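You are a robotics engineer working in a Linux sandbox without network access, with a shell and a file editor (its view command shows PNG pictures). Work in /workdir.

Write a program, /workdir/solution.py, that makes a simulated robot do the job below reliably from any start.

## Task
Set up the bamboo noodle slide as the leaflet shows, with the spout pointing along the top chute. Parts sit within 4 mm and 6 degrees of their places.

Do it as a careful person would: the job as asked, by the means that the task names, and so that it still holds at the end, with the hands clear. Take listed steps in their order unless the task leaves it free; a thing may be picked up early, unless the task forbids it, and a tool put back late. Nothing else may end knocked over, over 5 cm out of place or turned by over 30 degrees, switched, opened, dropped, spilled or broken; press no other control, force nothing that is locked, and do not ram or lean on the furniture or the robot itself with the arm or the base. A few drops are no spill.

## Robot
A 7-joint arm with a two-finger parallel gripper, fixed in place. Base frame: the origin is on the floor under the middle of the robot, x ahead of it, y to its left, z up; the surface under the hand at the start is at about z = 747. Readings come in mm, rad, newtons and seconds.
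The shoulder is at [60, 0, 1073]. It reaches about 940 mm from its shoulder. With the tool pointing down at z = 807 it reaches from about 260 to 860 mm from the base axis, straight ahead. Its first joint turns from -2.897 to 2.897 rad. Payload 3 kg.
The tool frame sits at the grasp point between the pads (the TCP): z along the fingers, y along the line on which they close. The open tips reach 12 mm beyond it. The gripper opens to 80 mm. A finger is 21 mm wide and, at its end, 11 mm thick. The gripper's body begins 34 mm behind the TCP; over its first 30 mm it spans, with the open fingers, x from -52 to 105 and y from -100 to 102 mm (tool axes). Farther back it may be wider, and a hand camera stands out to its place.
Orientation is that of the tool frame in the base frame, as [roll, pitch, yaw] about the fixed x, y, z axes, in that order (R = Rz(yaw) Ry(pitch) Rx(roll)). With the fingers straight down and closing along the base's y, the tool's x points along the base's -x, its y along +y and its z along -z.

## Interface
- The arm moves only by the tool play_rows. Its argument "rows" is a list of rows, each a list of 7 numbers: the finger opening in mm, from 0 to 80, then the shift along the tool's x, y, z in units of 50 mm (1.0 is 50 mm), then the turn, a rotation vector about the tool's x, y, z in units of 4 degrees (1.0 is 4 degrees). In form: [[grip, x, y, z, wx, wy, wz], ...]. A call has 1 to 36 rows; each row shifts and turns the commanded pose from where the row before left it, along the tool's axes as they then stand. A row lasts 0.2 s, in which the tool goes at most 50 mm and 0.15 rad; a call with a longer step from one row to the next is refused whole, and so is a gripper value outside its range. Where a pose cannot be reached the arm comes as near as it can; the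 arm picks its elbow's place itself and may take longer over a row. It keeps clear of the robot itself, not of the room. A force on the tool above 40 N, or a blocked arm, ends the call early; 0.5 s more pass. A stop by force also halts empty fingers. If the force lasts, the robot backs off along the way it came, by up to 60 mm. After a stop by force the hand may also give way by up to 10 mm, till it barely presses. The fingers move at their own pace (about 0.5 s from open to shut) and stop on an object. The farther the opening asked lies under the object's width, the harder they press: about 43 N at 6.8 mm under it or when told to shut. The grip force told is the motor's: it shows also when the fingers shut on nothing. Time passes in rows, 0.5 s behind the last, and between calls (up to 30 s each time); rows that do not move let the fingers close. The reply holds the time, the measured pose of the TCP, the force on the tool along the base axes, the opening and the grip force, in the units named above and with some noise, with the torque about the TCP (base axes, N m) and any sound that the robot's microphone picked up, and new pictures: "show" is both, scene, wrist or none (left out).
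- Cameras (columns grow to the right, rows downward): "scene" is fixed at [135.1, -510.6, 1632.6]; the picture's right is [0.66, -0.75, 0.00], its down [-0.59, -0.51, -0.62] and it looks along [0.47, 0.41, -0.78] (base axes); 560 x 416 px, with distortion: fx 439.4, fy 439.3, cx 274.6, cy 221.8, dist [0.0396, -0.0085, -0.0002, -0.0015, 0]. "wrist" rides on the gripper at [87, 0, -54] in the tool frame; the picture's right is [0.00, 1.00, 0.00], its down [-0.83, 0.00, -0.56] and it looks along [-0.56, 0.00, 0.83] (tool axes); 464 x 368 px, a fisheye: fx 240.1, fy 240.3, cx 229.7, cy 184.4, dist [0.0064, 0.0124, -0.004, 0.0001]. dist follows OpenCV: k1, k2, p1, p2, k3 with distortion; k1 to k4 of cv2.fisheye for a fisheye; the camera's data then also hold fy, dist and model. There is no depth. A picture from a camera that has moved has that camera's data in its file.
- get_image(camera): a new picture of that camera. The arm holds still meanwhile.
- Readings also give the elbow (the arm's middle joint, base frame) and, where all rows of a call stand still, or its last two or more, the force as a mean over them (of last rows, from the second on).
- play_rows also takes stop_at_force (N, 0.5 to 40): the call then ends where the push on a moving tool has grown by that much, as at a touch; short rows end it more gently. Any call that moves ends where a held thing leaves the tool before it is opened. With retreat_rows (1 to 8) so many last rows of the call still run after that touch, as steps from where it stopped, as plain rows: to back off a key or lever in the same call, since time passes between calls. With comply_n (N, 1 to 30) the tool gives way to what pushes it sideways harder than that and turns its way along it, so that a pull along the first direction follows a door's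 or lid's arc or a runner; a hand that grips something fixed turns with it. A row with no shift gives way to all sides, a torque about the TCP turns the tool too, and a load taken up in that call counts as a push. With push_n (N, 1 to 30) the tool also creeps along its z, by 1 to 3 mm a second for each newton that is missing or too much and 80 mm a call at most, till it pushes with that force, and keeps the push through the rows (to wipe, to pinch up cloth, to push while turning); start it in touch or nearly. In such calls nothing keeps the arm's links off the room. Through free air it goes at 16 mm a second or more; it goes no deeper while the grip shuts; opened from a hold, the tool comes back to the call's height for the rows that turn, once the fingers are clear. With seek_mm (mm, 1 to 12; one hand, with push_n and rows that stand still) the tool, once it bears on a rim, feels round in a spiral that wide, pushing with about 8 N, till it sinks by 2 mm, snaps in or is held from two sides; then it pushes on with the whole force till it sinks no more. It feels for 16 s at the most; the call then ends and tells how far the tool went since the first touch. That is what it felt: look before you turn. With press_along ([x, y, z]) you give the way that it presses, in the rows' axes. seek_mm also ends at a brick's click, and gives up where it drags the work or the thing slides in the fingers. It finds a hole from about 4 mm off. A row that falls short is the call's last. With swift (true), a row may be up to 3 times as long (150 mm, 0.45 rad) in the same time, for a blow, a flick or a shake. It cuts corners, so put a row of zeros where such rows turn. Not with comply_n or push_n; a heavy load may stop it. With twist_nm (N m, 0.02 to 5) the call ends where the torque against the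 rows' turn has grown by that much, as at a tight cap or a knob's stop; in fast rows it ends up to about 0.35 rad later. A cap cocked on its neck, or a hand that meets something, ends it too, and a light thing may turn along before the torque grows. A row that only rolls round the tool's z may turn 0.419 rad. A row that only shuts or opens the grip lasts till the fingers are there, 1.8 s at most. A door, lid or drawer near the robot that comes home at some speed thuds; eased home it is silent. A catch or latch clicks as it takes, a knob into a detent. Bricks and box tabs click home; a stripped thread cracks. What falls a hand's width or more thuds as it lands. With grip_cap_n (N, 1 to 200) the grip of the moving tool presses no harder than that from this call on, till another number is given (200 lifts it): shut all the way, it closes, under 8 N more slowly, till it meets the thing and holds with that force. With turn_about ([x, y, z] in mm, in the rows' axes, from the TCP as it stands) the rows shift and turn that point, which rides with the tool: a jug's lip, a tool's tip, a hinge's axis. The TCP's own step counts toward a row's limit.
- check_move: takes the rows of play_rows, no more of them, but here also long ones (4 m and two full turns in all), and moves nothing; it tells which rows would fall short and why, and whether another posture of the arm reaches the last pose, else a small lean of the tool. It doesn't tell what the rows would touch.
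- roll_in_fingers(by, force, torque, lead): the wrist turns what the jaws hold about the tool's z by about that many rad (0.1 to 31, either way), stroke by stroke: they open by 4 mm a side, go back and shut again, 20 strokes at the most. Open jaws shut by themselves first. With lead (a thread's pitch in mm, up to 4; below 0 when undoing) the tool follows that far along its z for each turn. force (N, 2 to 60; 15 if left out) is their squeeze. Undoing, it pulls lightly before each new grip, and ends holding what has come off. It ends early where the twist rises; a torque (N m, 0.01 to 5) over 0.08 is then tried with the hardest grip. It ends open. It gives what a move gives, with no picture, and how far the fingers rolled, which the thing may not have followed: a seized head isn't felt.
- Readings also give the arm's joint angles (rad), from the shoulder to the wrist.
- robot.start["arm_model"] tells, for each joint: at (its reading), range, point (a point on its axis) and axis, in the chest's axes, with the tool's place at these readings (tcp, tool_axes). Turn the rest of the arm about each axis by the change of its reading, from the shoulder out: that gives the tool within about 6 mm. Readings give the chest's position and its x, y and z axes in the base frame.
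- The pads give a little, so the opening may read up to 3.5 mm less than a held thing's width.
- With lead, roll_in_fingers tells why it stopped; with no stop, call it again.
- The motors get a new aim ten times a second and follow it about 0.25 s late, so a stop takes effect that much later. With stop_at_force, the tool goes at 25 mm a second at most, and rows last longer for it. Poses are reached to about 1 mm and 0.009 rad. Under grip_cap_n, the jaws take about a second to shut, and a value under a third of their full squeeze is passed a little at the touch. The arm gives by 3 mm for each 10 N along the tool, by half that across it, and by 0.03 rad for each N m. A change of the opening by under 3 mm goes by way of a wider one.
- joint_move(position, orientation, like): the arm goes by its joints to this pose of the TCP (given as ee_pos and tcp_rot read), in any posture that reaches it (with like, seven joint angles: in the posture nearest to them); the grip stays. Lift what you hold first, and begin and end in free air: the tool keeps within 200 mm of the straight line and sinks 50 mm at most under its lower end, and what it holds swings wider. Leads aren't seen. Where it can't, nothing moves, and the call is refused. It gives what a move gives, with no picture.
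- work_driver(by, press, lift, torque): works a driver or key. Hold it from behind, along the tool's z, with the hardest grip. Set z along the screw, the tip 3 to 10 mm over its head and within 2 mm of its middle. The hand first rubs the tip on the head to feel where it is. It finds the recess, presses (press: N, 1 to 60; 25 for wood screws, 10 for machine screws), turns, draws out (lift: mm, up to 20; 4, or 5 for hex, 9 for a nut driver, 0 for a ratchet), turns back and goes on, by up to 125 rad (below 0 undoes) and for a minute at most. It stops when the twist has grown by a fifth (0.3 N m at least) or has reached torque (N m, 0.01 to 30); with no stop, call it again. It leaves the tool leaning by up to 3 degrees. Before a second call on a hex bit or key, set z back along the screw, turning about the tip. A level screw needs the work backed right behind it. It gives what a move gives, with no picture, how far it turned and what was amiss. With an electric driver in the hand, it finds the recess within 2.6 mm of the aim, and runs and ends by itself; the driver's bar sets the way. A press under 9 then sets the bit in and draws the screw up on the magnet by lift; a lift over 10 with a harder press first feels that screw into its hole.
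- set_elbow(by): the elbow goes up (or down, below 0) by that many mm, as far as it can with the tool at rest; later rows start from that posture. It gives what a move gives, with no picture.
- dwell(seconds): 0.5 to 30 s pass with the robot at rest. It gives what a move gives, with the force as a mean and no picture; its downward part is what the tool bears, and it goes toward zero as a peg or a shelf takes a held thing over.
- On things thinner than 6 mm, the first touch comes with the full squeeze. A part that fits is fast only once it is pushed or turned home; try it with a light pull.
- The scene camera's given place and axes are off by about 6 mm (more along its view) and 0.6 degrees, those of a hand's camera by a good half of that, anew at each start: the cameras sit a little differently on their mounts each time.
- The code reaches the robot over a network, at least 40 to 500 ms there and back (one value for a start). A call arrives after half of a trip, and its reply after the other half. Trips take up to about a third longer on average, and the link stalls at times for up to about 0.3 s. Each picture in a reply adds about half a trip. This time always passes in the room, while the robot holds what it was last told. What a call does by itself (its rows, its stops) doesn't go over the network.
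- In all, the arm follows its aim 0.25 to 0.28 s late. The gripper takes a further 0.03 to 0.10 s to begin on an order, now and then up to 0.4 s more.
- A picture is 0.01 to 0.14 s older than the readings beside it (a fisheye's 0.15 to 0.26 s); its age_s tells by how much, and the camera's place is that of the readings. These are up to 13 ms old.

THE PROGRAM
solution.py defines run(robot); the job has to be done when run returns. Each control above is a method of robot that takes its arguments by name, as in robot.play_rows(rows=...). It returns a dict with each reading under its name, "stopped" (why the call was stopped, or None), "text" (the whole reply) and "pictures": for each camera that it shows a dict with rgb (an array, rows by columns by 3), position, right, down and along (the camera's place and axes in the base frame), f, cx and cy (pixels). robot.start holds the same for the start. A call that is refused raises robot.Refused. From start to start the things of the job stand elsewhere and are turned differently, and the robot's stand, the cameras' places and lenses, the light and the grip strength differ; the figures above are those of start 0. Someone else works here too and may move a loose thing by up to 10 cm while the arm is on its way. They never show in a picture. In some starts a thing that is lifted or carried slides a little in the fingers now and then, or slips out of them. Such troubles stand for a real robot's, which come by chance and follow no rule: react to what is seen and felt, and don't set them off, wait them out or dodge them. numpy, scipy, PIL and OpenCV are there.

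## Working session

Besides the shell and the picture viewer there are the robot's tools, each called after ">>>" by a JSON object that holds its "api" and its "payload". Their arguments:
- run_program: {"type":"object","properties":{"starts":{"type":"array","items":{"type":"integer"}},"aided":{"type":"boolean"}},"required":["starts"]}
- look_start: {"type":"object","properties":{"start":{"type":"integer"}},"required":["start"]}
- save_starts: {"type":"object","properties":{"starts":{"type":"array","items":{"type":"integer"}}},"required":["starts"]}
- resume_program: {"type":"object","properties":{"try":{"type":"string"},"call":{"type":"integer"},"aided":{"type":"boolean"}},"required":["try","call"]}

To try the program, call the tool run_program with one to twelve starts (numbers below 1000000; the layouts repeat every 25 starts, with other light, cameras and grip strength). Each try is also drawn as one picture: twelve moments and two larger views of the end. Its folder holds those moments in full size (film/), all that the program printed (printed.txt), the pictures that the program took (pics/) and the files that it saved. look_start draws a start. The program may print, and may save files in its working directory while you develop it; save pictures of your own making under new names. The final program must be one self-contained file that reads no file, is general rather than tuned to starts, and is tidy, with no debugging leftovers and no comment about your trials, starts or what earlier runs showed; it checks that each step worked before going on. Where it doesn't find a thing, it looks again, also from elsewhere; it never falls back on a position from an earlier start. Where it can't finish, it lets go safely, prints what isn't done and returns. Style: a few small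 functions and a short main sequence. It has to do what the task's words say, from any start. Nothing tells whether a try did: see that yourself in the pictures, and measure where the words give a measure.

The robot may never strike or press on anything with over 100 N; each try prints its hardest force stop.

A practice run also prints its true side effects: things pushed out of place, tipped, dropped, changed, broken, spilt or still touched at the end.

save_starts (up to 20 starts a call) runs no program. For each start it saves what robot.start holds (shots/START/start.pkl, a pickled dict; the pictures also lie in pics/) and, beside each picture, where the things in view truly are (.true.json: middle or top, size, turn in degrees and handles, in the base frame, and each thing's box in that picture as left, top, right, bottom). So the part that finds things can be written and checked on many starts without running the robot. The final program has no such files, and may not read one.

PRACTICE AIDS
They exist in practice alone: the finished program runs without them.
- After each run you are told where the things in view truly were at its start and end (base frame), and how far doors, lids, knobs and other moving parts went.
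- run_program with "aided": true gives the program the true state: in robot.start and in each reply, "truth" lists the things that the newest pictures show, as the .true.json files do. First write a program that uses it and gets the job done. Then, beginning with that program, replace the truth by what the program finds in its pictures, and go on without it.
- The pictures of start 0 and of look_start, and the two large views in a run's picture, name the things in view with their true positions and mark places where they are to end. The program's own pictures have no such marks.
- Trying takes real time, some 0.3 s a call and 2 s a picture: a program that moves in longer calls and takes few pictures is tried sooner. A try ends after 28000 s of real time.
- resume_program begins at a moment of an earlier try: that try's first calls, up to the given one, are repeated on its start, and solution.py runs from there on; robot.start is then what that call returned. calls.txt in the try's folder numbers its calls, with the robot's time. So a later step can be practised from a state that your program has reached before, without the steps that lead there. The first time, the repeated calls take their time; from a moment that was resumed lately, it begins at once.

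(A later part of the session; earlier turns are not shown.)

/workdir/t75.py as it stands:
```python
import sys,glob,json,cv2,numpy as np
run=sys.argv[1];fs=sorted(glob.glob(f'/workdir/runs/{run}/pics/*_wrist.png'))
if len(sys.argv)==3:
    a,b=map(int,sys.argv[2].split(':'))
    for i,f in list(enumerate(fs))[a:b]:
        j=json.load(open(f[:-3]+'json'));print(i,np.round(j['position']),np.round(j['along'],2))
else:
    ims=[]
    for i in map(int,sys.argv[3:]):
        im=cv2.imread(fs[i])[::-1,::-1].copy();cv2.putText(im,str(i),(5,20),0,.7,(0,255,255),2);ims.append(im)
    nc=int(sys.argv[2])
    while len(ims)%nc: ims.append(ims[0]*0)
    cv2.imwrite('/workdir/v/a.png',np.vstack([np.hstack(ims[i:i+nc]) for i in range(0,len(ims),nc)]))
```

View /workdir/runs/043_start236/film.png

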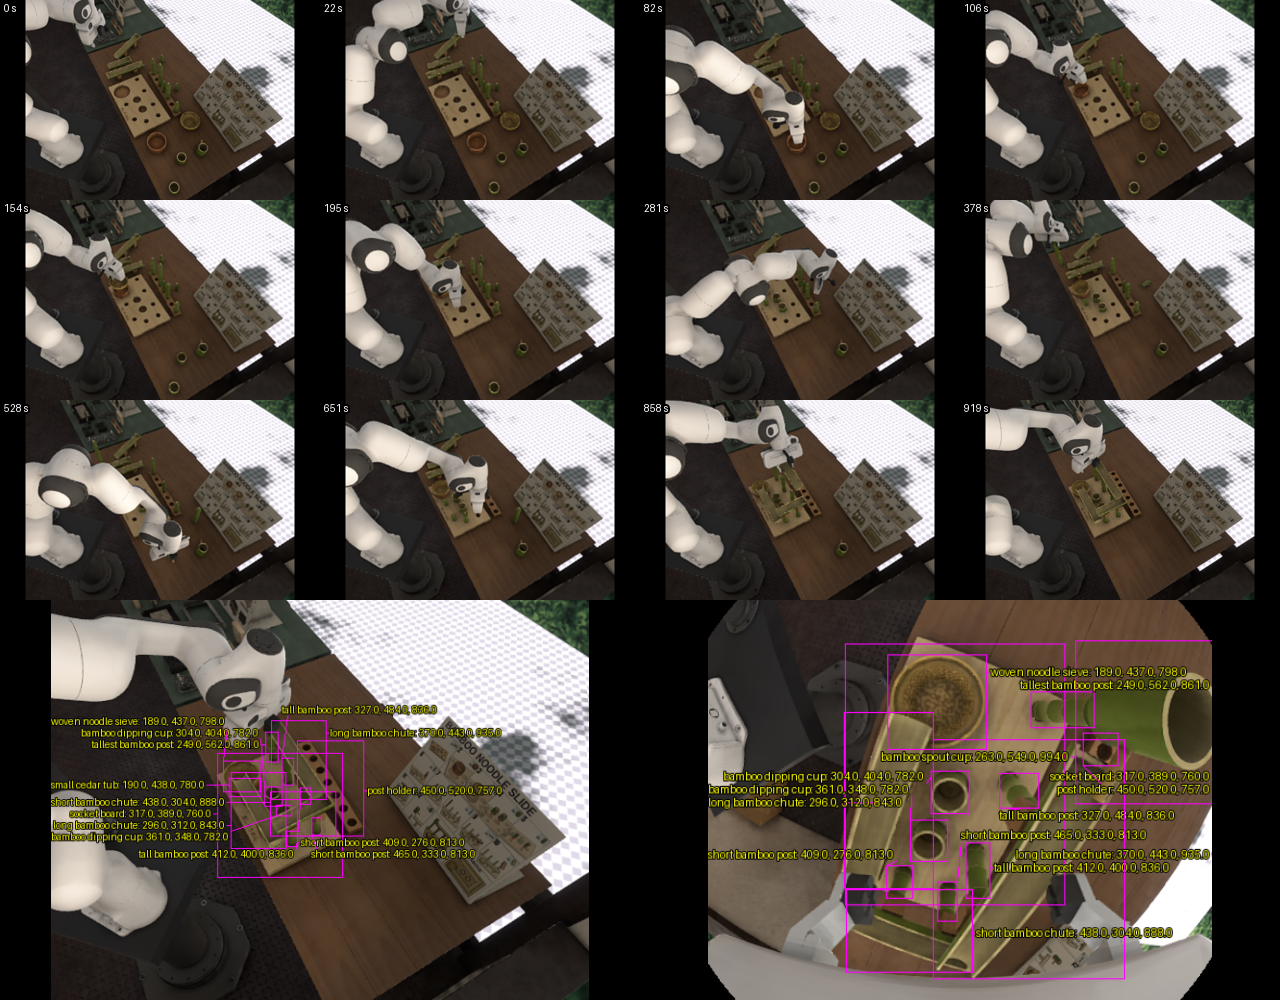

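```bash
cd /workdir && cat > t85.py <<'EOF'
import numpy as np
# start: board, then (kind,x,y,z,yaw)
E={232:((370,456,-47),"p0 387 336 790;p0 305 423 790;p1 458 340 813;p1 516 395 813;p2 465 464 836;p2 384 552 836;p3 309 632 861;top 425 507 935 -47;mid 487 367 888 -137;low 347 379 843 133;cup 359 473 782;cup 412 413 782;sp 322 618 994 -46;tub 246 510 780;sv 245 509 798"),
233:((364,444,-47),"p0 299 411 790;p0 379 323 790;p1 510 381 813;p1 451 327 813;p2 378 539 836;p2 459 451 836;p3 304 621 861;top 420 494 935 -47;mid 480 354 888 -138;low 340 367 843 132;cup 407 401 782;cup 352 461 782;sp 317 606 994 -47;tub 238 500 780;sv 237 501 798"),
234:((436,441,-42),"p0 375 403 790;p0 463 322 790;p1 587 392 813;p1 533 332 813;p2 442 537 836;p2 531 456 836;p3 361 611 861;top 487 496 935 -42;mid 560 361 888 -132;low 418 363 843 138;cup 482 403 782;cup 423 457 782;sp 374 598 994 -42;tub 307 484 780;sv 306 485 798"),
235:((355,444,-41),"p0 384 326 790;p0 293 405 790;p1 507 397 813;p1 454 337 813;p2 449 461 836;p2 359 540 836;p3 276 613 861;top 405 500 935 -41;mid 480 366 888 -132;low 338 366 843 139;cup 341 459 782;cup 402 407 782;sp 290 601 994 -41;tub 225 485 780;sv 224 485 798"),
236:((317,389,-45),"p1 409 276 813;p1 465 333 813;p2 412 400 836;p2 327 484 836;p3 249 562 861;top 370 443 935 -45;mid 438 304 888 -135;low 296 312 843 135;cup 361 348 782;cup 304 404 782;sp 263 549 994 -44;tub 190 438 780;sv 189 437 798"),
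237:((394,399,-48),"p0 408 278 790;p1 539 335 813;p1 479 281 813;p2 489 405 836;p2 409 494 836;p3 336 576 861;top 450 449 935 -48;mid 509 308 888 -138;low 368 323 843 132;cup 436 356 782;cup 382 415 782;sp 348 561 994 -48;tub 269 456 780;sv 269 456 798"),
238:((399,415,-49),"p0 411 294 790;p0 332 385 790;p1 542 348 813;p1 482 295 813;p2 494 419 836;p2 416 510 836;p3 344 593 861;top 455 465 935 -49;mid 512 321 888 -139;low 372 340 843 131;cup 387 433 782;cup 440 371 782;sp 356 579 994 -48;tub 276 473 780;sv 276 472 798"),
239:((384,445,-47),"p0 401 324 790;p0 319 411 790;p1 471 328 813;p1 530 383 813;p2 479 452 836;p2 398 539 836;p3 322 620 861;top 439 496 935 -47;mid 500 356 888 -137;low 360 368 843 133;cup 373 460 782;cup 427 402 782;sp 334 607 994 -47;tub 259 498 780;sv 259 497 798"),
240:((439,418,-46),"p0 457 297 790;p0 375 384 790;p1 585 358 813;p1 528 302 813;p2 451 513 836;p2 534 426 836;p3 375 592 861;low 416 341 843 134;mid 557 330 888 -136;top 493 470 935 -46;cup 483 376 782;cup 428 434 782;sp 389 579 994 -47;tub 314 470 780;sv 314 470 798"),
241:((522,-47,-92),"p1 583 -194 813;p1 503 -192 813;p2 596 -109 836;p2 599 11 836;p3 602 120 861;top 597 -50 935 -92;mid 542 -193 888 178;low 451 -85 843 88;cup 524 -107 782;cup 525 -27 782;sp 602 101 994 -91;tub 472 79 780;sv 471 80 798")}
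P={'p0':([(-20,-70),(100,-70)],790,None),'p1':([(145,-15),(145,65)],813,None),'p2':([(60,75),(-60,75)],836,None),'p3':([(-170,75)],861,None),'top':([(0,75)],935,0),'mid':([(145,25)],888,-90),'low':([(40,-70)],843,180),'cup':([(-20,3),(60,3)],782,None),'sp':([(-151,75)],994,0),'tub':([(-125,-55)],780,None),'sv':([(-125,-55)],798,None)}
for s,((bx,by,a),txt) in E.items():
    c,n=np.cos(np.radians(a)),np.sin(np.radians(a));w=[];wa=[]
    for it in txt.split(';'):
        k,*v=it.split();v=list(map(float,v));d=np.array([v[0]-bx,v[1]-by]);q=np.array([c*d[0]+n*d[1],-n*d[0]+c*d[1]])
        pl,z,t=P[k];w.append((min(np.hypot(np.linalg.norm(q-p),v[2]-z) for p in pl),k))
        if t is not None: wa.append(abs((v[3]-a-t+180)%360-180))
    print(s,len(w),'parts listed, worst %.1f mm (%s)'%max(w),'worst turn',max(wa))
EOF
python t85.py; for s in 236 237; do echo == $s; grep -n -i "left\|thud" runs/043_start$s/calls.txt | cut -c1-220; done; head -5 runs/043_start236/calls.txt | cut -c1-200
```

```text
232 15 parts listed, worst 1.6 mm (cup) worst turn 1.0
233 15 parts listed, worst 3.4 mm (sv) worst turn 1.0
234 15 parts listed, worst 1.6 mm (mid) worst turn 0.0
235 15 parts listed, worst 1.9 mm (mid) worst turn 1.0
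236 13 parts listed, worst 1.7 mm (sv) worst turn 1.0
237 14 parts listed, worst 1.2 mm (cup) worst turn 0.0
238 15 parts listed, worst 1.5 mm (cup) worst turn 1.0
239 15 parts listed, worst 2.0 mm (sv) worst turn 0.0
240 15 parts listed, worst 1.7 mm (p1) worst turn 1.0
241 13 parts listed, worst 1.3 mm (p2) worst turn 1.0
== 236
== 237
1 5.3 s play_rows
2 6.5 s play_rows
3 11.1 s play_rows
4 12.3 s play_rows
5 15.0 s play_rows
```

```bash
cd /workdir && python t75.py 043_start236 20:110 | awk '{printf "%s | ", $0} NR%2==0{print ""}' | tr -s ' ' | cut -c1-140; echo; python t75.py 043_start237 0:200 | awk '{printf "%s | ", $0} NR%3==0{print ""}' | tr -s ' ' | sed 's/\] \[[^]]*\]/]/g' | cut -c1-140
```

```text
20 [575. 279. 899.] [ 0.56 0.05 -0.83] | 21 [576. 280. 872.] [ 0.56 0.05 -0.83] | 
22 [576. 280. 844.] [ 0.56 0.05 -0.83] | 23 [ 474. 251. 1039.] [ 0.5 0.27 -0.83] | 
24 [ 618. 186. 1039.] [-0.13 0.54 -0.83] | 25 [ 497. 410. 1039.] [ 0.39 -0.41 -0.82] | 
26 [572. 303. 898.] [ 0.56 0.1 -0.82] | 27 [572. 306. 871.] [ 0.55 0.09 -0.83] | 
28 [571. 307. 844.] [ 0.56 0.09 -0.82] | 29 [116. 365. 936.] [ 0.14 0.54 -0.83] | 
30 [116. 364. 911.] [ 0.14 0.56 -0.82] | 31 [117. 364. 904.] [ 0.14 0.57 -0.81] | 
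32 [117. 365. 927.] [ 0.14 0.56 -0.82] | 33 [572. 91. 900.] [ 0.54 0.14 -0.83] | 
34 [571. 91. 873.] [ 0.54 0.15 -0.83] | 35 [571. 90. 844.] [ 0.54 0.15 -0.83] | 
36 [226. 365. 937.] [ 0.51 0.24 -0.83] | 37 [229. 365. 890.] [ 0.5 0.25 -0.83] | 
38 [227. 366. 883.] [ 0.51 0.24 -0.83] | 39 [228. 366. 878.] [ 0.51 0.24 -0.83] | 
40 [227. 366. 906.] [ 0.51 0.24 -0.83] | 41 [564. -28. 900.] [ 0.56 -0.05 -0.83] | 
42 [564. -28. 872.] [ 0.56 -0.05 -0.83] | 43 [564. -28. 844.] [ 0.56 -0.05 -0.83] | 
44 [342. 262. 936.] [ 0.14 0.55 -0.82] | 45 [342. 265. 891.] [ 0.13 0.54 -0.83] | 
46 [341. 265. 884.] [ 0.13 0.54 -0.83] | 47 [341. 263. 907.] [ 0.13 0.54 -0.83] | 
48 [404. 800. 944.] [-0.02 -0.01 -1. ] | 49 [404. 800. 918.] [-0.02 -0.01 -1. ] | 
50 [405. 797. 891.] [-0.02 -0.01 -1. ] | 51 [ 211. 354. 1032.] [ 0.03 0. -1. ] | 
52 [211. 357. 935.] [ 0. 0. -1.] | 53 [213. 355. 930.] [-0.01 0.01 -1. ] | 
54 [213. 354. 955.] [-0.01 0.01 -1. ] | 55 [617. 571. 888.] [-0.72 -0.07 -0.69] | 
56 [616. 571. 860.] [-0.72 -0.07 -0.69] | 57 [615. 572. 832.] [-0.72 -0.07 -0.69] | 
58 [ 400. 404. 1040.] [ 0.39 0.4 -0.83] | 59 [ 558. 386. 1039.] [-0.29 0.48 -0.83] | 
60 [ 377. 563. 1039.] [ 0.49 -0.28 -0.83] | 61 [ 448. 608. 1039.] [ 0.56 0.07 -0.83] | 
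62 [ 572. 495. 1040.] [ 0.03 0.56 -0.83] | 63 [ 367. 488. 1045.] [ 0.31 0.47 -0.83] | 
64 [ 367. 490. 1015.] [ 0.31 0.47 -0.83] | 65 [367. 490. 988.] [ 0.32 0.46 -0.83] | 
66 [ -30. 558. 1080.] [-0.14 0.54 -0.83] | 67 [ -28. 556. 1020.] [-0.14 0.55 -0.82] | 
68 [ -29. 556. 1015.] [-0.14 0.55 -0.82] | 69 [ -29. 557. 1039.] [-0.14 0.55 -0.82] | 
70 [428. 414. 995.] [ 0.39 0.4 -0.83] | 71 [428. 415. 966.] [ 0.4 0.39 -0.83] | 
72 [428. 416. 939.] [ 0.4 0.39 -0.83] | 73 [ 608. 319. 1029.] [ 0.5 0.26 -0.83] | 
74 [608. 320. 973.] [ 0.5 0.26 -0.83] | 75 [607. 320. 966.] [ 0.51 0.27 -0.82] | 
76 [607. 319. 985.] [ 0.5 0.27 -0.82] | 77 [506. 539. 847.] [ 0.49 0.57 -0.66] | 
78 [506. 541. 820.] [ 0.49 0.56 -0.67] | 79 [507. 541. 794.] [ 0.5 0.56 -0.66] | 
80 [528. 192. 939.] [ 0.46 -0.58 -0.67] | 81 [ 494. 531. 1039.] [ 0.38 0.41 -0.83] | 
82 [ 698. 443. 1016.] [-0.41 0.64 -0.65] | 83 [ 363. 619. 1015.] [ 0.76 0.02 -0.65] | 
84 [510. 540. 872.] [ 0.35 0.43 -0.83] | 85 [508. 543. 843.] [ 0.36 0.42 -0.83] | 
86 [508. 544. 812.] [ 0.39 0.44 -0.81] | 87 [535. 183. 962.] [ 0.34 -0.41 -0.85] | 
88 [532. 186. 850.] [ 0.37 -0.44 -0.82] | 89 [532. 186. 842.] [ 0.38 -0.45 -0.81] | 
90 [532. 186. 838.] [ 0.38 -0.45 -0.81] | 91 [532. 184. 866.] [ 0.38 -0.45 -0.81] | 
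92 [ 472. 81. 1040.] [ 0.56 0.09 -0.83] | 93 [ 590. -28. 1039.] [ 0.05 0.56 -0.83] | 
94 [ 545. 223. 1040.] [ 0.24 -0.51 -0.83] | 95 [604. 101. 923.] [-0.22 0.27 -0.94] | 
96 [606. 100. 893.] [-0.23 0.27 -0.94] | 97 [607. 99. 865.] [-0.23 0.28 -0.93] | 
98 [416. 191. 881.] [-0.67 0.66 -0.35] | 99 [416. 190. 833.] [-0.66 0.67 -0.34] | 
100 [415. 192. 826.] [-0.67 0.67 -0.33] | 101 [414. 192. 853.] [-0.67 0.67 -0.33] | 
102 [404. 446. 950.] [ 0.32 0.46 -0.83] | 103 [404. 447. 921.] [ 0.32 0.46 -0.83] | 
104 [403. 450. 892.] [ 0.32 0.46 -0.83] | 105 [338. 223. 979.] [ 0.46 0.32 -0.83] | 
106 [339. 224. 933.] [ 0.46 0.34 -0.82] | 107 [340. 224. 927.] [ 0.46 0.34 -0.82] | 
108 [341. 223. 949.] [ 0.46 0.34 -0.82] | 109 [492. 342. 951.] [ 0.46 0.32 -0.83] | 

0 [ 62. 412. 1148.] | 1 [ 350. 353. 1120.] | 2 [ 112. 612. 1121.] | 
3 [ 346. 604. 1076.] | 4 [ 161. 692. 1076.] | 5 [ 391. 497. 1100.] | 
6 [ 593. 345. 1101.] | 7 [ 496. 376. 1100.] | 8 [ 707. 225. 1122.] | 
9 [ 588. 45. 1121.] | 10 [463. 333. 964.] | 11 [324. 462. 965.] | 
12 [493. 147. 901.] | 13 [493. 147. 873.] | 14 [496. 146. 846.] | 
15 [199. 393. 939.] | 16 [196. 390. 890.] | 17 [196. 389. 885.] | 
18 [197. 390. 910.] | 19 [682. 99. 901.] | 20 [682. 100. 873.] | 
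21 [682. 101. 844.] | 22 [194. 392. 937.] | 23 [192. 391. 910.] | 
24 [192. 389. 905.] | 25 [193. 389. 931.] | 26 [601. 201. 901.] | 
27 [601. 200. 874.] | 28 [601. 201. 845.] | 29 [302. 385. 937.] | 
30 [303. 383. 892.] | 31 [303. 383. 886.] | 32 [303. 382. 911.] | 
33 [577. 20. 900.] | 34 [579. 19. 873.] | 35 [577. 20. 846.] | 
36 [411. 274. 938.] | 37 [411. 276. 892.] | 38 [410. 276. 886.] | 
39 [409. 276. 910.] | 40 [ 437. 495. 1046.] | 41 [ 436. 496. 1017.] | 
42 [437. 496. 990.] | 43 [ 550. 115. 1080.] | 44 [ 550. 114. 1023.] | 
45 [ 550. 114. 1018.] | 46 [ 550. 114. 1013.] | 47 [ 550. 115. 1011.] | 
48 [ 550. 114. 1040.] | 49 [696. 602. 926.] | 50 [696. 602. 898.] | 
51 [697. 601. 870.] | 52 [ 294. 304. 1063.] | 53 [292. 301. 913.] | 
54 [294. 300. 908.] | 55 [294. 300. 932.] | 56 [541. 616. 853.] | 
57 [541. 620. 825.] | 58 [541. 620. 797.] | 59 [478. 204. 938.] | 
60 [476. 203. 838.] | 61 [476. 204. 833.] | 62 [475. 205. 857.] | 
63 [556. 395. 952.] | 64 [558. 395. 923.] | 65 [558. 396. 895.] | 
66 [408. 236. 984.] | 67 [406. 233. 932.] | 68 [405. 234. 926.] | 
69 [406. 235. 951.] | 70 [587. 524. 982.] | 71 [585. 522. 953.] | 
72 [585. 521. 926.] | 73 [ 492. 306. 1013.] | 74 [493. 305. 967.] | 
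75 [492. 304. 959.] | 76 [492. 304. 984.] | 77 [374. 568. 996.] | 
78 [374. 570. 968.] | 79 [373. 571. 940.] | 80 [ 427. 347. 1029.] | 
81 [427. 349. 981.] | 82 [429. 347. 974.] | 83 [429. 348. 997.] | 
84 [486. 449. 997.] | 85 [487. 448. 968.] | 86 [485. 449. 942.] | 
87 [ 371. 418. 1030.] | 88 [371. 418. 982.] | 89 [372. 417. 974.] | 
90 [372. 418. 999.] | 91 [ 550. 115. 1042.] | 92 [ 551. 115. 1015.] | 
93 [552. 115. 986.] | 94 [ 297. 503. 1178.] | 95 [ 297. 499. 1030.] | 
96 [ 297. 501. 1023.] | 97 [ 296. 500. 1048.] | 98 [ 36. 708. 913.] | 
99 [ 35. 708. 886.] | 100 [ 34. 709. 856.] | 101 [ 276. 429. 1075.] | 
102 [275. 427. 952.] | 103 [272. 430. 944.] | 104 [272. 430. 918.] | 
105 [272. 430. 974.] | 106 [105. 639. 903.] | 107 [105. 640. 877.] | 
108 [106. 640. 848.] | 109 [ 445. 253. 1093.] | 110 [447. 252. 992.] | 
111 [449. 252. 984.] | 112 [449. 252. 960.] | 113 [ 449. 251. 1016.] | 
114 [270. 654. 906.] | 115 [270. 653. 878.] | 116 [270. 655. 851.] | 
117 [ 182. 485. 1040.] | 118 [ 336. 532. 1040.] | 119 [ 98. 622. 1040.] | 
120 [254. 625. 932.] | 121 [254. 625. 902.] | 122 [254. 626. 878.] | 
123 [ 15. 623. 972.] | 124 [ 15. 622. 914.] | 125 [ 14. 623. 909.] | 
126 [ 13. 624. 932.] | 127 [ 79. 541. 1041.] | 128 [ 219. 621. 1041.] | 
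129 [ -33. 656. 1040.] | 130 [192. 719. 835.] | 131 [192. 718. 807.] | 
132 [194. 720. 781.] | 133 [ 681. 45. 1116.] | 134 [679. 44. 903.] | 
135 [681. 44. 897.] | 136 [694. 63. 943.] | 137 [520. 162. 896.] | 
138 [520. 163. 868.] | 139 [521. 164. 840.] | 140 [ 544. 345. 1035.] | 
141 [ 544. 346. 1028.] | 142 [ 544. 346. 1021.] | 143 [545. 346. 997.] | 
144 [ 545. 345. 1053.] | 145 [769. 164. 904.] | 146 [770. 165. 877.] | 
147 [770. 164. 850.] | 148 [ 309. 485. 1096.] | 149 [ 309. 486. 1088.] | 
150 [ 310. 486. 1082.] | 151 [ 309. 485. 1057.] | 152 [ 309. 486. 1113.] | 
153 [ 481. 315. 1121.] | 154 [ 302. 474. 1120.] | 
```

View /workdir/runs/043_start237/film.png

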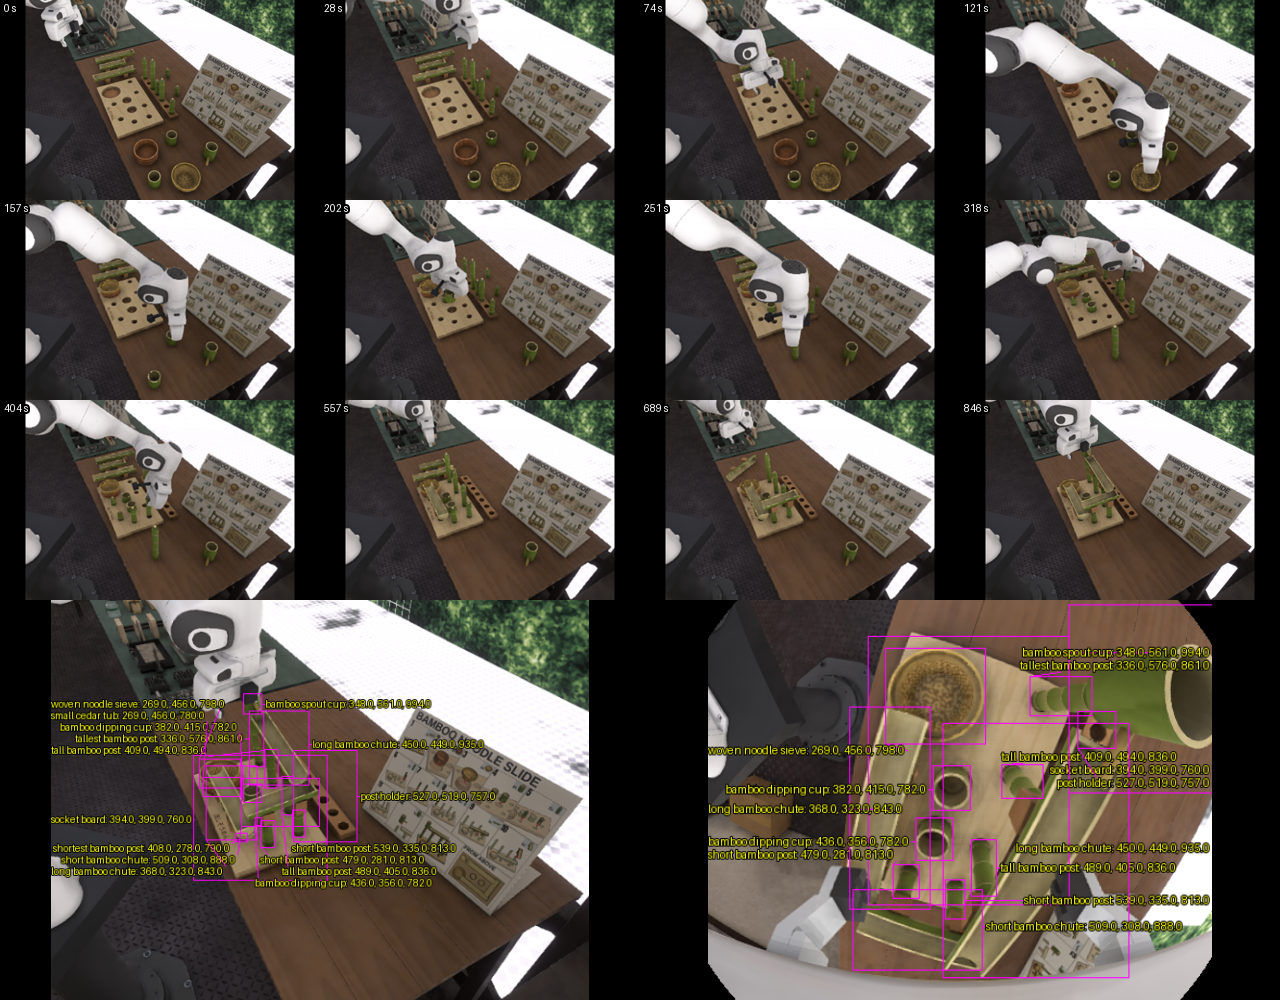

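>>> {"api": "run_program", "payload": {"starts": [242,243,244,245,246,247,248,249,250,251]}}

```text
start 242: the program ran to its end; ended at 761 s after 285 calls; force stops 0; side effects: none; picture: runs/044_start242/film.png
truly, at the start (base frame, mm): socket board middle [618.0, 140.0, 760.0], turned -84.0 degrees; shortest bamboo post middle [819.0, 471.0, 782.0], turned -116.0 degrees; shortest bamboo post middle [878.0, 132.0, 782.0], turned -115.0 degrees; short bamboo post middle [816.0, 148.0, 809.0], turned -91.0 degrees; short bamboo post middle [814.0, -20.0, 809.0], turned -91.0 degrees; tall bamboo post middle [817.0, 316.0, 832.0], turned -91.0 degrees; tall bamboo post middle [815.0, 92.0, 832.0], turned -91.0 degrees; tallest bamboo post middle [816.0, 204.0, 857.0], turned -91.0 degrees; long bamboo chute middle [634.0, 415.0, 777.0], turned 1.0 degrees; short bamboo chute middle [630.0, 514.0, 776.0], turned -180.0 degrees; long bamboo chute middle [712.0, 620.0, 777.0], turned 7.0 degrees; bamboo dipping cup middle [517.0, -196.0, 774.0], turned 172.0 degrees; bamboo dipping cup middle [697.0, -363.0, 774.0], turned 7.0 degrees; bamboo spout cup middle [795.0, -307.0, 786.0], turned -119.0 degrees; small cedar tub middle [616.0, -152.0, 772.0], turned -93.0 degrees; woven noodle sieve middle [755.0, -160.0, 768.0], turned 5.0 degrees
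truly, at the end (base frame, mm): socket board middle [618.0, 140.0, 760.0], turned -84.0 degrees; shortest bamboo post middle [546.0, 152.0, 790.0], turned -50.0 degrees; shortest bamboo post middle [559.0, 33.0, 790.0], turned -75.0 degrees; short bamboo post middle [698.0, 3.0, 813.0], turned -1.0 degrees; short bamboo post middle [618.0, -6.0, 813.0], turned -91.0 degrees; tall bamboo post middle [699.0, 89.0, 836.0], turned 81.0 degrees; tall bamboo post middle [686.0, 208.0, 836.0], turned -100.0 degrees; tallest bamboo post middle [675.0, 317.0, 861.0], turned -81.0 degrees; long bamboo chute middle [693.0, 148.0, 935.0], turned -84.0 degrees; short bamboo chute middle [658.0, -2.0, 888.0], turned -174.0 degrees; long bamboo chute middle [553.0, 93.0, 843.0], turned 97.0 degrees; bamboo dipping cup middle [627.0, 80.0, 782.0], turned -164.0 degrees; bamboo dipping cup middle [618.0, 160.0, 782.0], turned 18.0 degrees; bamboo spout cup middle [676.0, 298.0, 994.0], turned -83.0 degrees; small cedar tub middle [551.0, 258.0, 780.0], turned -42.0 degrees; woven noodle sieve middle [550.0, 258.0, 798.0], turned 44.0 degrees
Trying again: the dipping cup isn't where it was
The slide is set up.

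start 243: the program ran to its end; ended at 646 s after 268 calls; force stops 0; side effects: none; picture: runs/044_start243/film.png
truly, at the start (base frame, mm): socket board middle [360.0, 451.0, 760.0], turned -42.0 degrees; shortest bamboo post middle [392.0, 755.0, 782.0], turned 21.0 degrees; shortest bamboo post middle [556.0, 638.0, 782.0], turned -32.0 degrees; short bamboo post middle [496.0, 567.0, 809.0], turned -45.0 degrees; short bamboo post middle [615.0, 448.0, 809.0], turned -45.0 degrees; tall bamboo post middle [378.0, 686.0, 832.0], turned -45.0 degrees; tall bamboo post middle [536.0, 527.0, 832.0], turned -45.0 degrees; tallest bamboo post middle [457.0, 607.0, 857.0], turned -45.0 degrees; long bamboo chute middle [231.0, 676.0, 777.0], turned 46.0 degrees; short bamboo chute middle [147.0, 699.0, 776.0], turned -135.0 degrees; long bamboo chute middle [15.0, 776.0, 777.0], turned -174.0 degrees; bamboo dipping cup middle [635.0, 199.0, 774.0], turned 135.0 degrees; bamboo dipping cup middle [740.0, 137.0, 774.0], turned -137.0 degrees; bamboo spout cup middle [767.0, 240.0, 786.0], turned 32.0 degrees; small cedar tub middle [505.0, 182.0, 772.0], turned 140.0 degrees; woven noodle sieve middle [664.0, 339.0, 768.0], turned -146.0 degrees
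truly, at the end (base frame, mm): socket board middle [360.0, 451.0, 760.0], turned -42.0 degrees; shortest bamboo post middle [388.0, 332.0, 790.0], turned 111.0 degrees; shortest bamboo post middle [299.0, 412.0, 790.0], turned 178.0 degrees; short bamboo post middle [511.0, 403.0, 813.0], turned -105.0 degrees; short bamboo post middle [458.0, 343.0, 813.0], turned -16.0 degrees; tall bamboo post middle [454.0, 467.0, 836.0], turned -65.0 degrees; tall bamboo post middle [366.0, 548.0, 836.0], turned -35.0 degrees; tallest bamboo post middle [284.0, 621.0, 861.0], turned -35.0 degrees; long bamboo chute middle [411.0, 507.0, 935.0], turned -42.0 degrees; short bamboo chute middle [484.0, 372.0, 888.0], turned -132.0 degrees; long bamboo chute middle [342.0, 372.0, 843.0], turned 138.0 degrees; bamboo dipping cup middle [346.0, 466.0, 782.0], turned 145.0 degrees; bamboo dipping cup middle [406.0, 413.0, 782.0], turned -97.0 degrees; bamboo spout cup middle [297.0, 608.0, 994.0], turned -42.0 degrees; small cedar tub middle [231.0, 494.0, 780.0], turned -170.0 degrees; woven noodle sieve middle [231.0, 493.0, 798.0], turned -88.0 degrees
The slide is set up.

start 244: the program ran to its end; ended at 877 s after 288 calls; force stops 0; side effects: none; picture: runs/044_start244/film.png
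truly, at the start (base frame, mm): socket board middle [354.0, 436.0, 760.0], turned -47.0 degrees; shortest bamboo post middle [446.0, 760.0, 782.0], turned 0.0 degrees; shortest bamboo post middle [529.0, 672.0, 782.0], turned 52.0 degrees; short bamboo post middle [477.0, 582.0, 809.0], turned -44.0 degrees; short bamboo post middle [598.0, 466.0, 809.0], turned -44.0 degrees; tall bamboo post middle [355.0, 699.0, 832.0], turned -44.0 degrees; tall bamboo post middle [517.0, 544.0, 832.0], turned -44.0 degrees; tallest bamboo post middle [436.0, 621.0, 857.0], turned -44.0 degrees; long bamboo chute middle [211.0, 657.0, 777.0], turned 44.0 degrees; short bamboo chute middle [183.0, 767.0, 776.0], turned -149.0 degrees; long bamboo chute middle [27.0, 827.0, 777.0], turned 29.0 degrees; bamboo dipping cup middle [611.0, 136.0, 774.0], turned 27.0 degrees; bamboo dipping cup middle [808.0, 195.0, 774.0], turned 109.0 degrees; bamboo spout cup middle [675.0, 38.0, 786.0], turned -88.0 degrees; small cedar tub middle [513.0, 192.0, 772.0], turned -56.0 degrees; woven noodle sieve middle [684.0, 271.0, 768.0], turned 69.0 degrees
truly, at the end (base frame, mm): socket board middle [354.0, 436.0, 760.0], turned -47.0 degrees; short bamboo post middle [499.0, 374.0, 813.0], turned 176.0 degrees; short bamboo post middle [441.0, 319.0, 813.0], turned -4.0 degrees; tall bamboo post middle [368.0, 531.0, 836.0], turned -74.0 degrees; tall bamboo post middle [449.0, 443.0, 836.0], turned -42.0 degrees; tallest bamboo post middle [293.0, 612.0, 861.0], turned -34.0 degrees; long bamboo chute middle [211.0, 657.0, 777.0], turned 44.0 degrees; short bamboo chute middle [68.0, 901.0, 770.0], turned -148.0 degrees; long bamboo chute middle [329.0, 360.0, 843.0], turned 133.0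 degrees; bamboo dipping cup middle [396.0, 394.0, 782.0], turned 108.0 degrees; bamboo dipping cup middle [343.0, 454.0, 782.0], turned 119.0 degrees; bamboo spout cup middle [675.0, 38.0, 786.0], turned -88.0 degrees; small cedar tub middle [229.0, 490.0, 780.0], turned -7.0 degrees; woven noodle sieve middle [229.0, 489.0, 798.0], turned 108.0 degrees; small wire net middle [-138.0, 937.0, 769.0], turned 45.0 degrees; vent shutter middle [-44.0, 1060.0, 776.0], turned -45.0 degrees
Trying again: stopped in row 1: the held thing left the tool; the commanded pose is now the measured one
Trying again: stopped in row 4: the held thing left the tool; the commanded pose is now the measured one
Trying again: stopped in row 14: the held thing left the tool; the commanded pose is now the measured one
Stopped: no way to move the short chute. Not set up: short chute, long chute, spout cup.

start 245: the program ran to its end; ended at 623 s after 264 calls; force stops 0; side effects: none; picture: runs/044_start245/film.png
truly, at the start (base frame, mm): socket board middle [336.0, 461.0, 760.0], turned -49.0 degrees; shortest bamboo post middle [446.0, 727.0, 782.0], turned 53.0 degrees; shortest bamboo post middle [648.0, 475.0, 782.0], turned -123.0 degrees; short bamboo post middle [461.0, 602.0, 809.0], turned -45.0 degrees; short bamboo post middle [580.0, 484.0, 809.0], turned -45.0 degrees; tall bamboo post middle [342.0, 721.0, 832.0], turned -45.0 degrees; tall bamboo post middle [501.0, 563.0, 832.0], turned -45.0 degrees; tallest bamboo post middle [421.0, 642.0, 857.0], turned -45.0 degrees; long bamboo chute middle [178.0, 685.0, 777.0], turned 43.0 degrees; short bamboo chute middle [112.0, 728.0, 776.0], turned -135.0 degrees; long bamboo chute middle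 [-47.0, 817.0, 777.0], turned 176.0 degrees; bamboo dipping cup middle [737.0, 168.0, 774.0], turned 11.0 degrees; bamboo dipping cup middle [492.0, 181.0, 774.0], turned 40.0 degrees; bamboo spout cup middle [709.0, 294.0, 786.0], turned 38.0 degrees; small cedar tub middle [614.0, 137.0, 772.0], turned 38.0 degrees; woven noodle sieve middle [605.0, 336.0, 768.0], turned -45.0 degrees
truly, at the end (base frame, mm): socket board middle [336.0, 461.0, 760.0], turned -49.0 degrees; shortest bamboo post middle [349.0, 340.0, 790.0], turned 82.0 degrees; shortest bamboo post middle [270.0, 429.0, 790.0], turned -54.0 degrees; short bamboo post middle [480.0, 394.0, 813.0], turned 175.0 degrees; short bamboo post middle [420.0, 342.0, 813.0], turned -85.0 degrees; tall bamboo post middle [431.0, 465.0, 836.0], turned -64.0 degrees; tall bamboo post middle [352.0, 555.0, 836.0], turned -24.0 degrees; tallest bamboo post middle [280.0, 638.0, 861.0], turned -33.0 degrees; long bamboo chute middle [309.0, 385.0, 843.0], turned 131.0 degrees; short bamboo chute middle [450.0, 367.0, 888.0], turned -139.0 degrees; long bamboo chute middle [392.0, 511.0, 935.0], turned -49.0 degrees; bamboo dipping cup middle [324.0, 477.0, 782.0], turned 52.0 degrees; bamboo dipping cup middle [377.0, 418.0, 782.0], turned 90.0 degrees; bamboo spout cup middle [292.0, 624.0, 994.0], turned -48.0 degrees; small cedar tub middle [213.0, 519.0, 780.0], turned 97.0 degrees; woven noodle sieve middle [213.0, 518.0, 798.0], turned -3.0 degrees
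The slide is set up.

start 246: the program ran to its end; ended at 682 s after 285 calls; force stops 0; side effects: none; picture: runs/044_start246/film.png
truly, at the start (base frame, mm): socket board middle [444.0, 354.0, 760.0], turned -48.0 degrees; shortest bamboo post middle [513.0, 656.0, 782.0], turned -15.0 degrees; shortest bamboo post middle [659.0, 529.0, 782.0], turned 138.0 degrees; short bamboo post middle [552.0, 499.0, 809.0], turned -42.0 degrees; short bamboo post middle [676.0, 385.0, 809.0], turned -42.0 degrees; tall bamboo post middle [428.0, 612.0, 832.0], turned -42.0 degrees; tall bamboo post middle [594.0, 461.0, 832.0], turned -42.0 degrees; tallest bamboo post middle [511.0, 537.0, 857.0], turned -42.0 degrees; long bamboo chute middle [261.0, 561.0, 777.0], turned 49.0 degrees; short bamboo chute middle [205.0, 627.0, 776.0], turned -130.0 degrees; long bamboo chute middle [150.0, 754.0, 777.0], turned 31.0 degrees; bamboo dipping cup middle [836.0, 144.0, 774.0], turned 115.0 degrees; bamboo dipping cup middle [725.0, -48.0, 774.0], turned -36.0 degrees; bamboo spout cup middle [766.0, 31.0, 786.0], turned 163.0 degrees; small cedar tub middle [626.0, 114.0, 772.0], turned -70.0 degrees; woven noodle sieve middle [736.0, 213.0, 768.0], turned -49.0 degrees
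truly, at the end (base frame, mm): socket board middle [444.0, 354.0, 760.0], turned -48.0 degrees; short bamboo post middle [589.0, 291.0, 813.0], turned 168.0 degrees; short bamboo post middle [530.0, 237.0, 813.0], turned -33.0 degrees; tall bamboo post middle [460.0, 449.0, 836.0], turned -42.0 degrees; tall bamboo post middle [540.0, 360.0, 836.0], turned -51.0 degrees; tallest bamboo post middle [385.0, 531.0, 861.0], turned -37.0 degrees; long bamboo chute middle [500.0, 404.0, 935.0], turned -48.0 degrees; short bamboo chute middle [560.0, 263.0, 888.0], turned -138.0 degrees; long bamboo chute middle [419.0, 278.0, 843.0], turned 132.0 degrees; bamboo dipping cup middle [433.0, 370.0, 782.0], turned -154.0 degrees; bamboo dipping cup middle [485.0, 312.0, 782.0], turned -36.0 degrees; bamboo spout cup middle [399.0, 517.0, 994.0], turned -47.0 degrees; small cedar tub middle [319.0, 410.0, 780.0], turned -18.0 degrees; woven noodle sieve middle [319.0, 411.0, 798.0], turned -22.0 degrees; post holder middle [552.0, 499.0, 757.0], turned -42.0 degrees
Trying again: stopped in row 9: the held thing left the tool; the commanded pose is now the measured one
The slide is set up.

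start 247: the program ran to its end; ended at 880 s after 256 calls; force stops 0; side effects: slide high1 on the floor; picture: runs/044_start247/film.png
truly, at the start (base frame, mm): socket board middle [392.0, 404.0, 760.0], turned -42.0 degrees; shortest bamboo post middle [350.0, 759.0, 782.0], turned -148.0 degrees; shortest bamboo post middle [543.0, 647.0, 782.0], turned -163.0 degrees; short bamboo post middle [522.0, 531.0, 809.0], turned -48.0 degrees; short bamboo post middle [635.0, 407.0, 809.0], turned -48.0 degrees; tall bamboo post middle [408.0, 655.0, 832.0], turned -48.0 degrees; tall bamboo post middle [559.0, 489.0, 832.0], turned -48.0 degrees; tallest bamboo post middle [484.0, 572.0, 857.0], turned -48.0 degrees; long bamboo chute middle [224.0, 602.0, 777.0], turned 43.0 degrees; short bamboo chute middle [75.0, 803.0, 776.0], turned -128.0 degrees; long bamboo chute middle [133.0, 686.0, 777.0], turned -142.0 degrees; bamboo dipping cup middle [888.0, 123.0, 774.0], turned -70.0 degrees; bamboo dipping cup middle [706.0, -46.0, 774.0], turned 88.0 degrees; bamboo spout cup middle [797.0, 82.0, 786.0], turned 152.0 degrees; small cedar tub middle [604.0, 211.0, 772.0], turned -147.0 degrees; woven noodle sieve middle [749.0, 302.0, 768.0], turned 171.0 degrees
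truly, at the end (base frame, mm): socket board middle [392.0, 404.0, 760.0], turned -42.0 degrees; shortest bamboo post middle [331.0, 365.0, 790.0], turned -128.0 degrees; shortest bamboo post middle [505.0, 673.0, 760.0], turned -122.0 degrees; short bamboo post middle [522.0, 531.0, 809.0], turned -48.0 degrees; short bamboo post middle [635.0, 407.0, 809.0], turned -48.0 degrees; tall bamboo post middle [408.0, 655.0, 832.0], turned -48.0 degrees; tall bamboo post middle [188.0, -268.0, 13.0], turned -28.0 degrees; tallest bamboo post middle [688.0, 19.0, 853.0], turned -102.0 degrees; long bamboo chute middle [224.0, 602.0, 777.0], turned 43.0 degrees; short bamboo chute middle [75.0, 803.0, 776.0], turned -128.0 degrees; long bamboo chute middle [133.0, 686.0, 777.0], turned -142.0 degrees; bamboo dipping cup middle [440.0, 366.0, 782.0], turned 151.0 degrees; bamboo dipping cup middle [379.0, 418.0, 782.0], turned 118.0 degrees; bamboo spout cup middle [678.0, 166.0, 786.0], turned 13.0 degrees; small cedar tub middle [264.0, 447.0, 780.0], turned -107.0 degrees; woven noodle sieve middle [263.0, 446.0, 798.0], turned -148.0 degrees
Trying again: stopped in row 7: the held thing left the tool; the commanded pose is now the measured one
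Trying again: stopped in row 2: the held thing left the tool; the commanded pose is now the measured one
Stopped: the tallest post wasn't found. Not set up: shortest post, short post, short post, tall post, tall post, tallest post, long chute, short chute, long chute, spout cup.

start 248: the program ran to its end; ended at 720 s after 260 calls; force stops 0; side effects: none; picture: runs/044_start248/film.png
truly, at the start (base frame, mm): socket board middle [556.0, 78.0, 760.0], turned -89.0 degrees; shortest bamboo post middle [857.0, 213.0, 782.0], turned 25.0 degrees; shortest bamboo post middle [752.0, -132.0, 782.0], turned 79.0 degrees; short bamboo post middle [752.0, 104.0, 809.0], turned -91.0 degrees; short bamboo post middle [748.0, -64.0, 809.0], turned -91.0 degrees; tall bamboo post middle [756.0, 272.0, 832.0], turned -91.0 degrees; tall bamboo post middle [751.0, 48.0, 832.0], turned -91.0 degrees; tallest bamboo post middle [753.0, 160.0, 857.0], turned -91.0 degrees; long bamboo chute middle [709.0, 363.0, 777.0], turned 7.0 degrees; short bamboo chute middle [653.0, 623.0, 776.0], turned -170.0 degrees; long bamboo chute middle [647.0, 473.0, 777.0], turned 5.0 degrees; bamboo dipping cup middle [478.0, -312.0, 774.0], turned -85.0 degrees; bamboo dipping cup middle [669.0, -356.0, 774.0], turned -91.0 degrees; bamboo spout cup middle [531.0, -394.0, 786.0], turned -174.0 degrees; small cedar tub middle [494.0, -206.0, 772.0], turned 78.0 degrees; woven noodle sieve middle [688.0, -237.0, 768.0], turned -74.0 degrees
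truly, at the end (base frame, mm): socket board middle [556.0, 78.0, 760.0], turned -89.0 degrees; short bamboo post middle [624.0, -66.0, 813.0], turned -152.0 degrees; short bamboo post middle [544.0, -66.0, 813.0], turned -62.0 degrees; tall bamboo post middle [632.0, 19.0, 836.0], turned -112.0 degrees; tall bamboo post middle [630.0, 139.0, 836.0], turned -62.0 degrees; tallest bamboo post middle [628.0, 250.0, 861.0], turned -83.0 degrees; long bamboo chute middle [631.0, 79.0, 935.0], turned -89.0 degrees; short bamboo chute middle [583.0, -66.0, 888.0], turned -179.0 degrees; long bamboo chute middle [487.0, 38.0, 843.0], turned 91.0 degrees; bamboo dipping cup middle [560.0, 18.0, 782.0], turned -15.0 degrees; bamboo dipping cup middle [558.0, 98.0, 782.0], turned -80.0 degrees; bamboo spout cup middle [629.0, 231.0, 994.0], turned -88.0 degrees; small cedar tub middle [500.0, 202.0, 780.0], turned 129.0 degrees; woven noodle sieve middle [499.0, 201.0, 798.0], turned -25.0 degrees; post holder middle [752.0, 104.0, 757.0], turned -91.0 degrees
The slide is set up.

start 249: the program ran to its end; ended at 711 s after 300 calls; force stops 0; side effects: none; picture: runs/044_start249/film.png
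truly, at the start (base frame, mm): socket board middle [639.0, 8.0, 760.0], turned -90.0 degrees; shortest bamboo post middle [907.0, -44.0, 782.0], turned -94.0 degrees; shortest bamboo post middle [875.0, 16.0, 782.0], turned -154.0 degrees; short bamboo post middle [801.0, -15.0, 809.0], turned -90.0 degrees; short bamboo post middle [800.0, -183.0, 809.0], turned -90.0 degrees; tall bamboo post middle [802.0, 153.0, 832.0], turned -90.0 degrees; tall bamboo post middle [801.0, -71.0, 832.0], turned -90.0 degrees; tallest bamboo post middle [801.0, 41.0, 857.0], turned -90.0 degrees; long bamboo chute middle [715.0, 275.0, 777.0], turned 0.0 degrees; short bamboo chute middle [626.0, 347.0, 776.0], turned 177.0 degrees; long bamboo chute middle [633.0, 488.0, 777.0], turned 148.0 degrees; bamboo dipping cup middle [503.0, -487.0, 774.0], turned -84.0 degrees; bamboo dipping cup middle [719.0, -498.0, 774.0], turned 132.0 degrees; bamboo spout cup middle [606.0, -534.0, 786.0], turned -24.0 degrees; small cedar tub middle [556.0, -312.0, 772.0], turned -47.0 degrees; woven noodle sieve middle [718.0, -298.0, 768.0], turned 101.0 degrees
truly, at the end (base frame, mm): socket board middle [639.0, 8.0, 760.0], turned -90.0 degrees; shortest bamboo post middle [569.0, 29.0, 790.0], turned 76.0 degrees; shortest bamboo post middle [568.0, -91.0, 790.0], turned -164.0 degrees; short bamboo post middle [623.0, -137.0, 813.0], turned -100.0 degrees; short bamboo post middle [703.0, -137.0, 813.0], turned -110.0 degrees; tall bamboo post middle [715.0, 68.0, 836.0], turned -81.0 degrees; tall bamboo post middle [714.0, -52.0, 836.0], turned -87.0 degrees; tallest bamboo post middle [716.0, 178.0, 861.0], turned -70.0 degrees; long bamboo chute middle [714.0, 7.0, 935.0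], turned -91.0 degrees; short bamboo chute middle [663.0, -137.0, 888.0], turned 180.0 degrees; long bamboo chute middle [569.0, -31.0, 843.0], turned 90.0 degrees; bamboo dipping cup middle [640.0, -51.0, 782.0], turned -64.0 degrees; bamboo dipping cup middle [642.0, 27.0, 782.0], turned -116.0 degrees; bamboo spout cup middle [715.0, 159.0, 994.0], turned -90.0 degrees; small cedar tub middle [584.0, 133.0, 780.0], turned 5.0 degrees; woven noodle sieve middle [584.0, 132.0, 798.0], turned 143.0 degrees
Trying again: the tub isn't where it was
The slide is set up.

start 250: the program ran to its end; ended at 707 s after 255 calls; force stops 0; side effects: none; picture: runs/044_start250/film.png
truly, at the start (base frame, mm): socket board middle [591.0, 0.0, 760.0], turned -90.0 degrees; shortest bamboo post middle [861.0, 4.0, 782.0], turned -39.0 degrees; shortest bamboo post middle [776.0, -233.0, 782.0], turned -169.0 degrees; short bamboo post middle [759.0, 0.0, 809.0], turned -90.0 degrees; short bamboo post middle [760.0, -168.0, 809.0], turned -90.0 degrees; tall bamboo post middle [758.0, 168.0, 832.0], turned -90.0 degrees; tall bamboo post middle [759.0, -56.0, 832.0], turned -90.0 degrees; tallest bamboo post middle [759.0, 56.0, 857.0], turned -90.0 degrees; long bamboo chute middle [581.0, 264.0, 777.0], turned 2.0 degrees; short bamboo chute middle [608.0, 343.0, 776.0], turned -180.0 degrees; long bamboo chute middle [660.0, 414.0, 777.0], turned 179.0 degrees; bamboo dipping cup middle [768.0, -383.0, 774.0], turned -85.0 degrees; bamboo dipping cup middle [620.0, -421.0, 774.0], turned 9.0 degrees; bamboo spout cup middle [498.0, -430.0, 786.0], turned -83.0 degrees; small cedar tub middle [521.0, -293.0, 772.0], turned -114.0 degrees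; woven noodle sieve middle [678.0, -278.0, 768.0], turned -93.0 degrees
truly, at the end (base frame, mm): socket board middle [591.0, 0.0, 760.0], turned -90.0 degrees; shortest bamboo post middle [521.0, -100.0, 790.0], turned 131.0 degrees; shortest bamboo post middle [521.0, 20.0, 790.0], turned -79.0 degrees; short bamboo post middle [656.0, -145.0, 813.0], turned 131.0 degrees; short bamboo post middle [576.0, -145.0, 813.0], turned -69.0 degrees; tall bamboo post middle [666.0, -60.0, 836.0], turned -110.0 degrees; tall bamboo post middle [666.0, 60.0, 836.0], turned -49.0 degrees; tallest bamboo post middle [666.0, 170.0, 861.0], turned -71.0 degrees; long bamboo chute middle [666.0, -1.0, 935.0], turned -90.0 degrees; short bamboo chute middle [616.0, -145.0, 888.0], turned -180.0 degrees; long bamboo chute middle [521.0, -39.0, 843.0], turned 90.0 degrees; bamboo dipping cup middle [594.0, 19.0, 782.0], turned 15.0 degrees; bamboo dipping cup middle [593.0, -60.0, 782.0], turned 19.0 degrees; bamboo spout cup middle [666.0, 151.0, 994.0], turned -90.0 degrees; small cedar tub middle [537.0, 124.0, 780.0], turned -66.0 degrees; woven noodle sieve middle [537.0, 124.0, 798.0], turned -52.0 degrees
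Trying again: the long chute isn't where it was
The slide is set up.

start 251: the program ran to its end; ended at 699 s after 295 calls; force stops 0; side effects: none; picture: runs/044_start251/film.png
truly, at the start (base frame, mm): socket board middle [384.0, 407.0, 760.0], turned -47.0 degrees; shortest bamboo post middle [547.0, 712.0, 782.0], turned 79.0 degrees; shortest bamboo post middle [536.0, 616.0, 782.0], turned -128.0 degrees; short bamboo post middle [516.0, 535.0, 809.0], turned -42.0 degrees; short bamboo post middle [640.0, 421.0, 809.0], turned -42.0 degrees; tall bamboo post middle [392.0, 648.0, 832.0], turned -42.0 degrees; tall bamboo post middle [557.0, 497.0, 832.0], turned -42.0 degrees; tallest bamboo post middle [475.0, 572.0, 857.0], turned -42.0 degrees; long bamboo chute middle [239.0, 623.0, 777.0], turned 43.0 degrees; short bamboo chute middle [182.0, 668.0, 776.0], turned -136.0 degrees; long bamboo chute middle [143.0, 734.0, 777.0], turned 43.0 degrees; bamboo dipping cup middle [629.0, 16.0, 774.0], turned -43.0 degrees; bamboo dipping cup middle [823.0, 149.0, 774.0], turned 23.0 degrees; bamboo spout cup middle [716.0, 64.0, 786.0], turned -12.0 degrees; small cedar tub middle [593.0, 199.0, 772.0], turned -40.0 degrees; woven noodle sieve middle [710.0, 297.0, 768.0], turned -117.0 degrees
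truly, at the end (base frame, mm): socket board middle [384.0, 407.0, 760.0], turned -47.0 degrees; shortest bamboo post middle [401.0, 286.0, 790.0], turned -174.0 degrees; short bamboo post middle [530.0, 346.0, 813.0], turned 168.0 degrees; short bamboo post middle [471.0, 291.0, 813.0], turned -22.0 degrees; tall bamboo post middle [479.0, 414.0, 836.0], turned -61.0 degrees; tall bamboo post middle [397.0, 502.0, 836.0], turned -2.0 degrees; tallest bamboo post middle [322.0, 582.0, 861.0], turned -33.0 degrees; long bamboo chute middle [439.0, 457.0, 935.0], turned -47.0 degrees; short bamboo chute middle [501.0, 318.0, 888.0], turned -137.0 degrees; long bamboo chute middle [360.0, 330.0, 843.0], turned 133.0 degrees; bamboo dipping cup middle [426.0, 365.0, 782.0], turned 28.0 degrees; bamboo dipping cup middle [372.0, 423.0, 782.0], turned 34.0 degrees; bamboo spout cup middle [335.0, 569.0, 994.0], turned -47.0 degrees; small cedar tub middle [259.0, 460.0, 780.0], turned 9.0 degrees; woven noodle sieve middle [259.0, 461.0, 798.0], turned -74.0 degrees; post holder middle [516.0, 535.0, 757.0], turned -42.0 degrees
The slide is set up.
```

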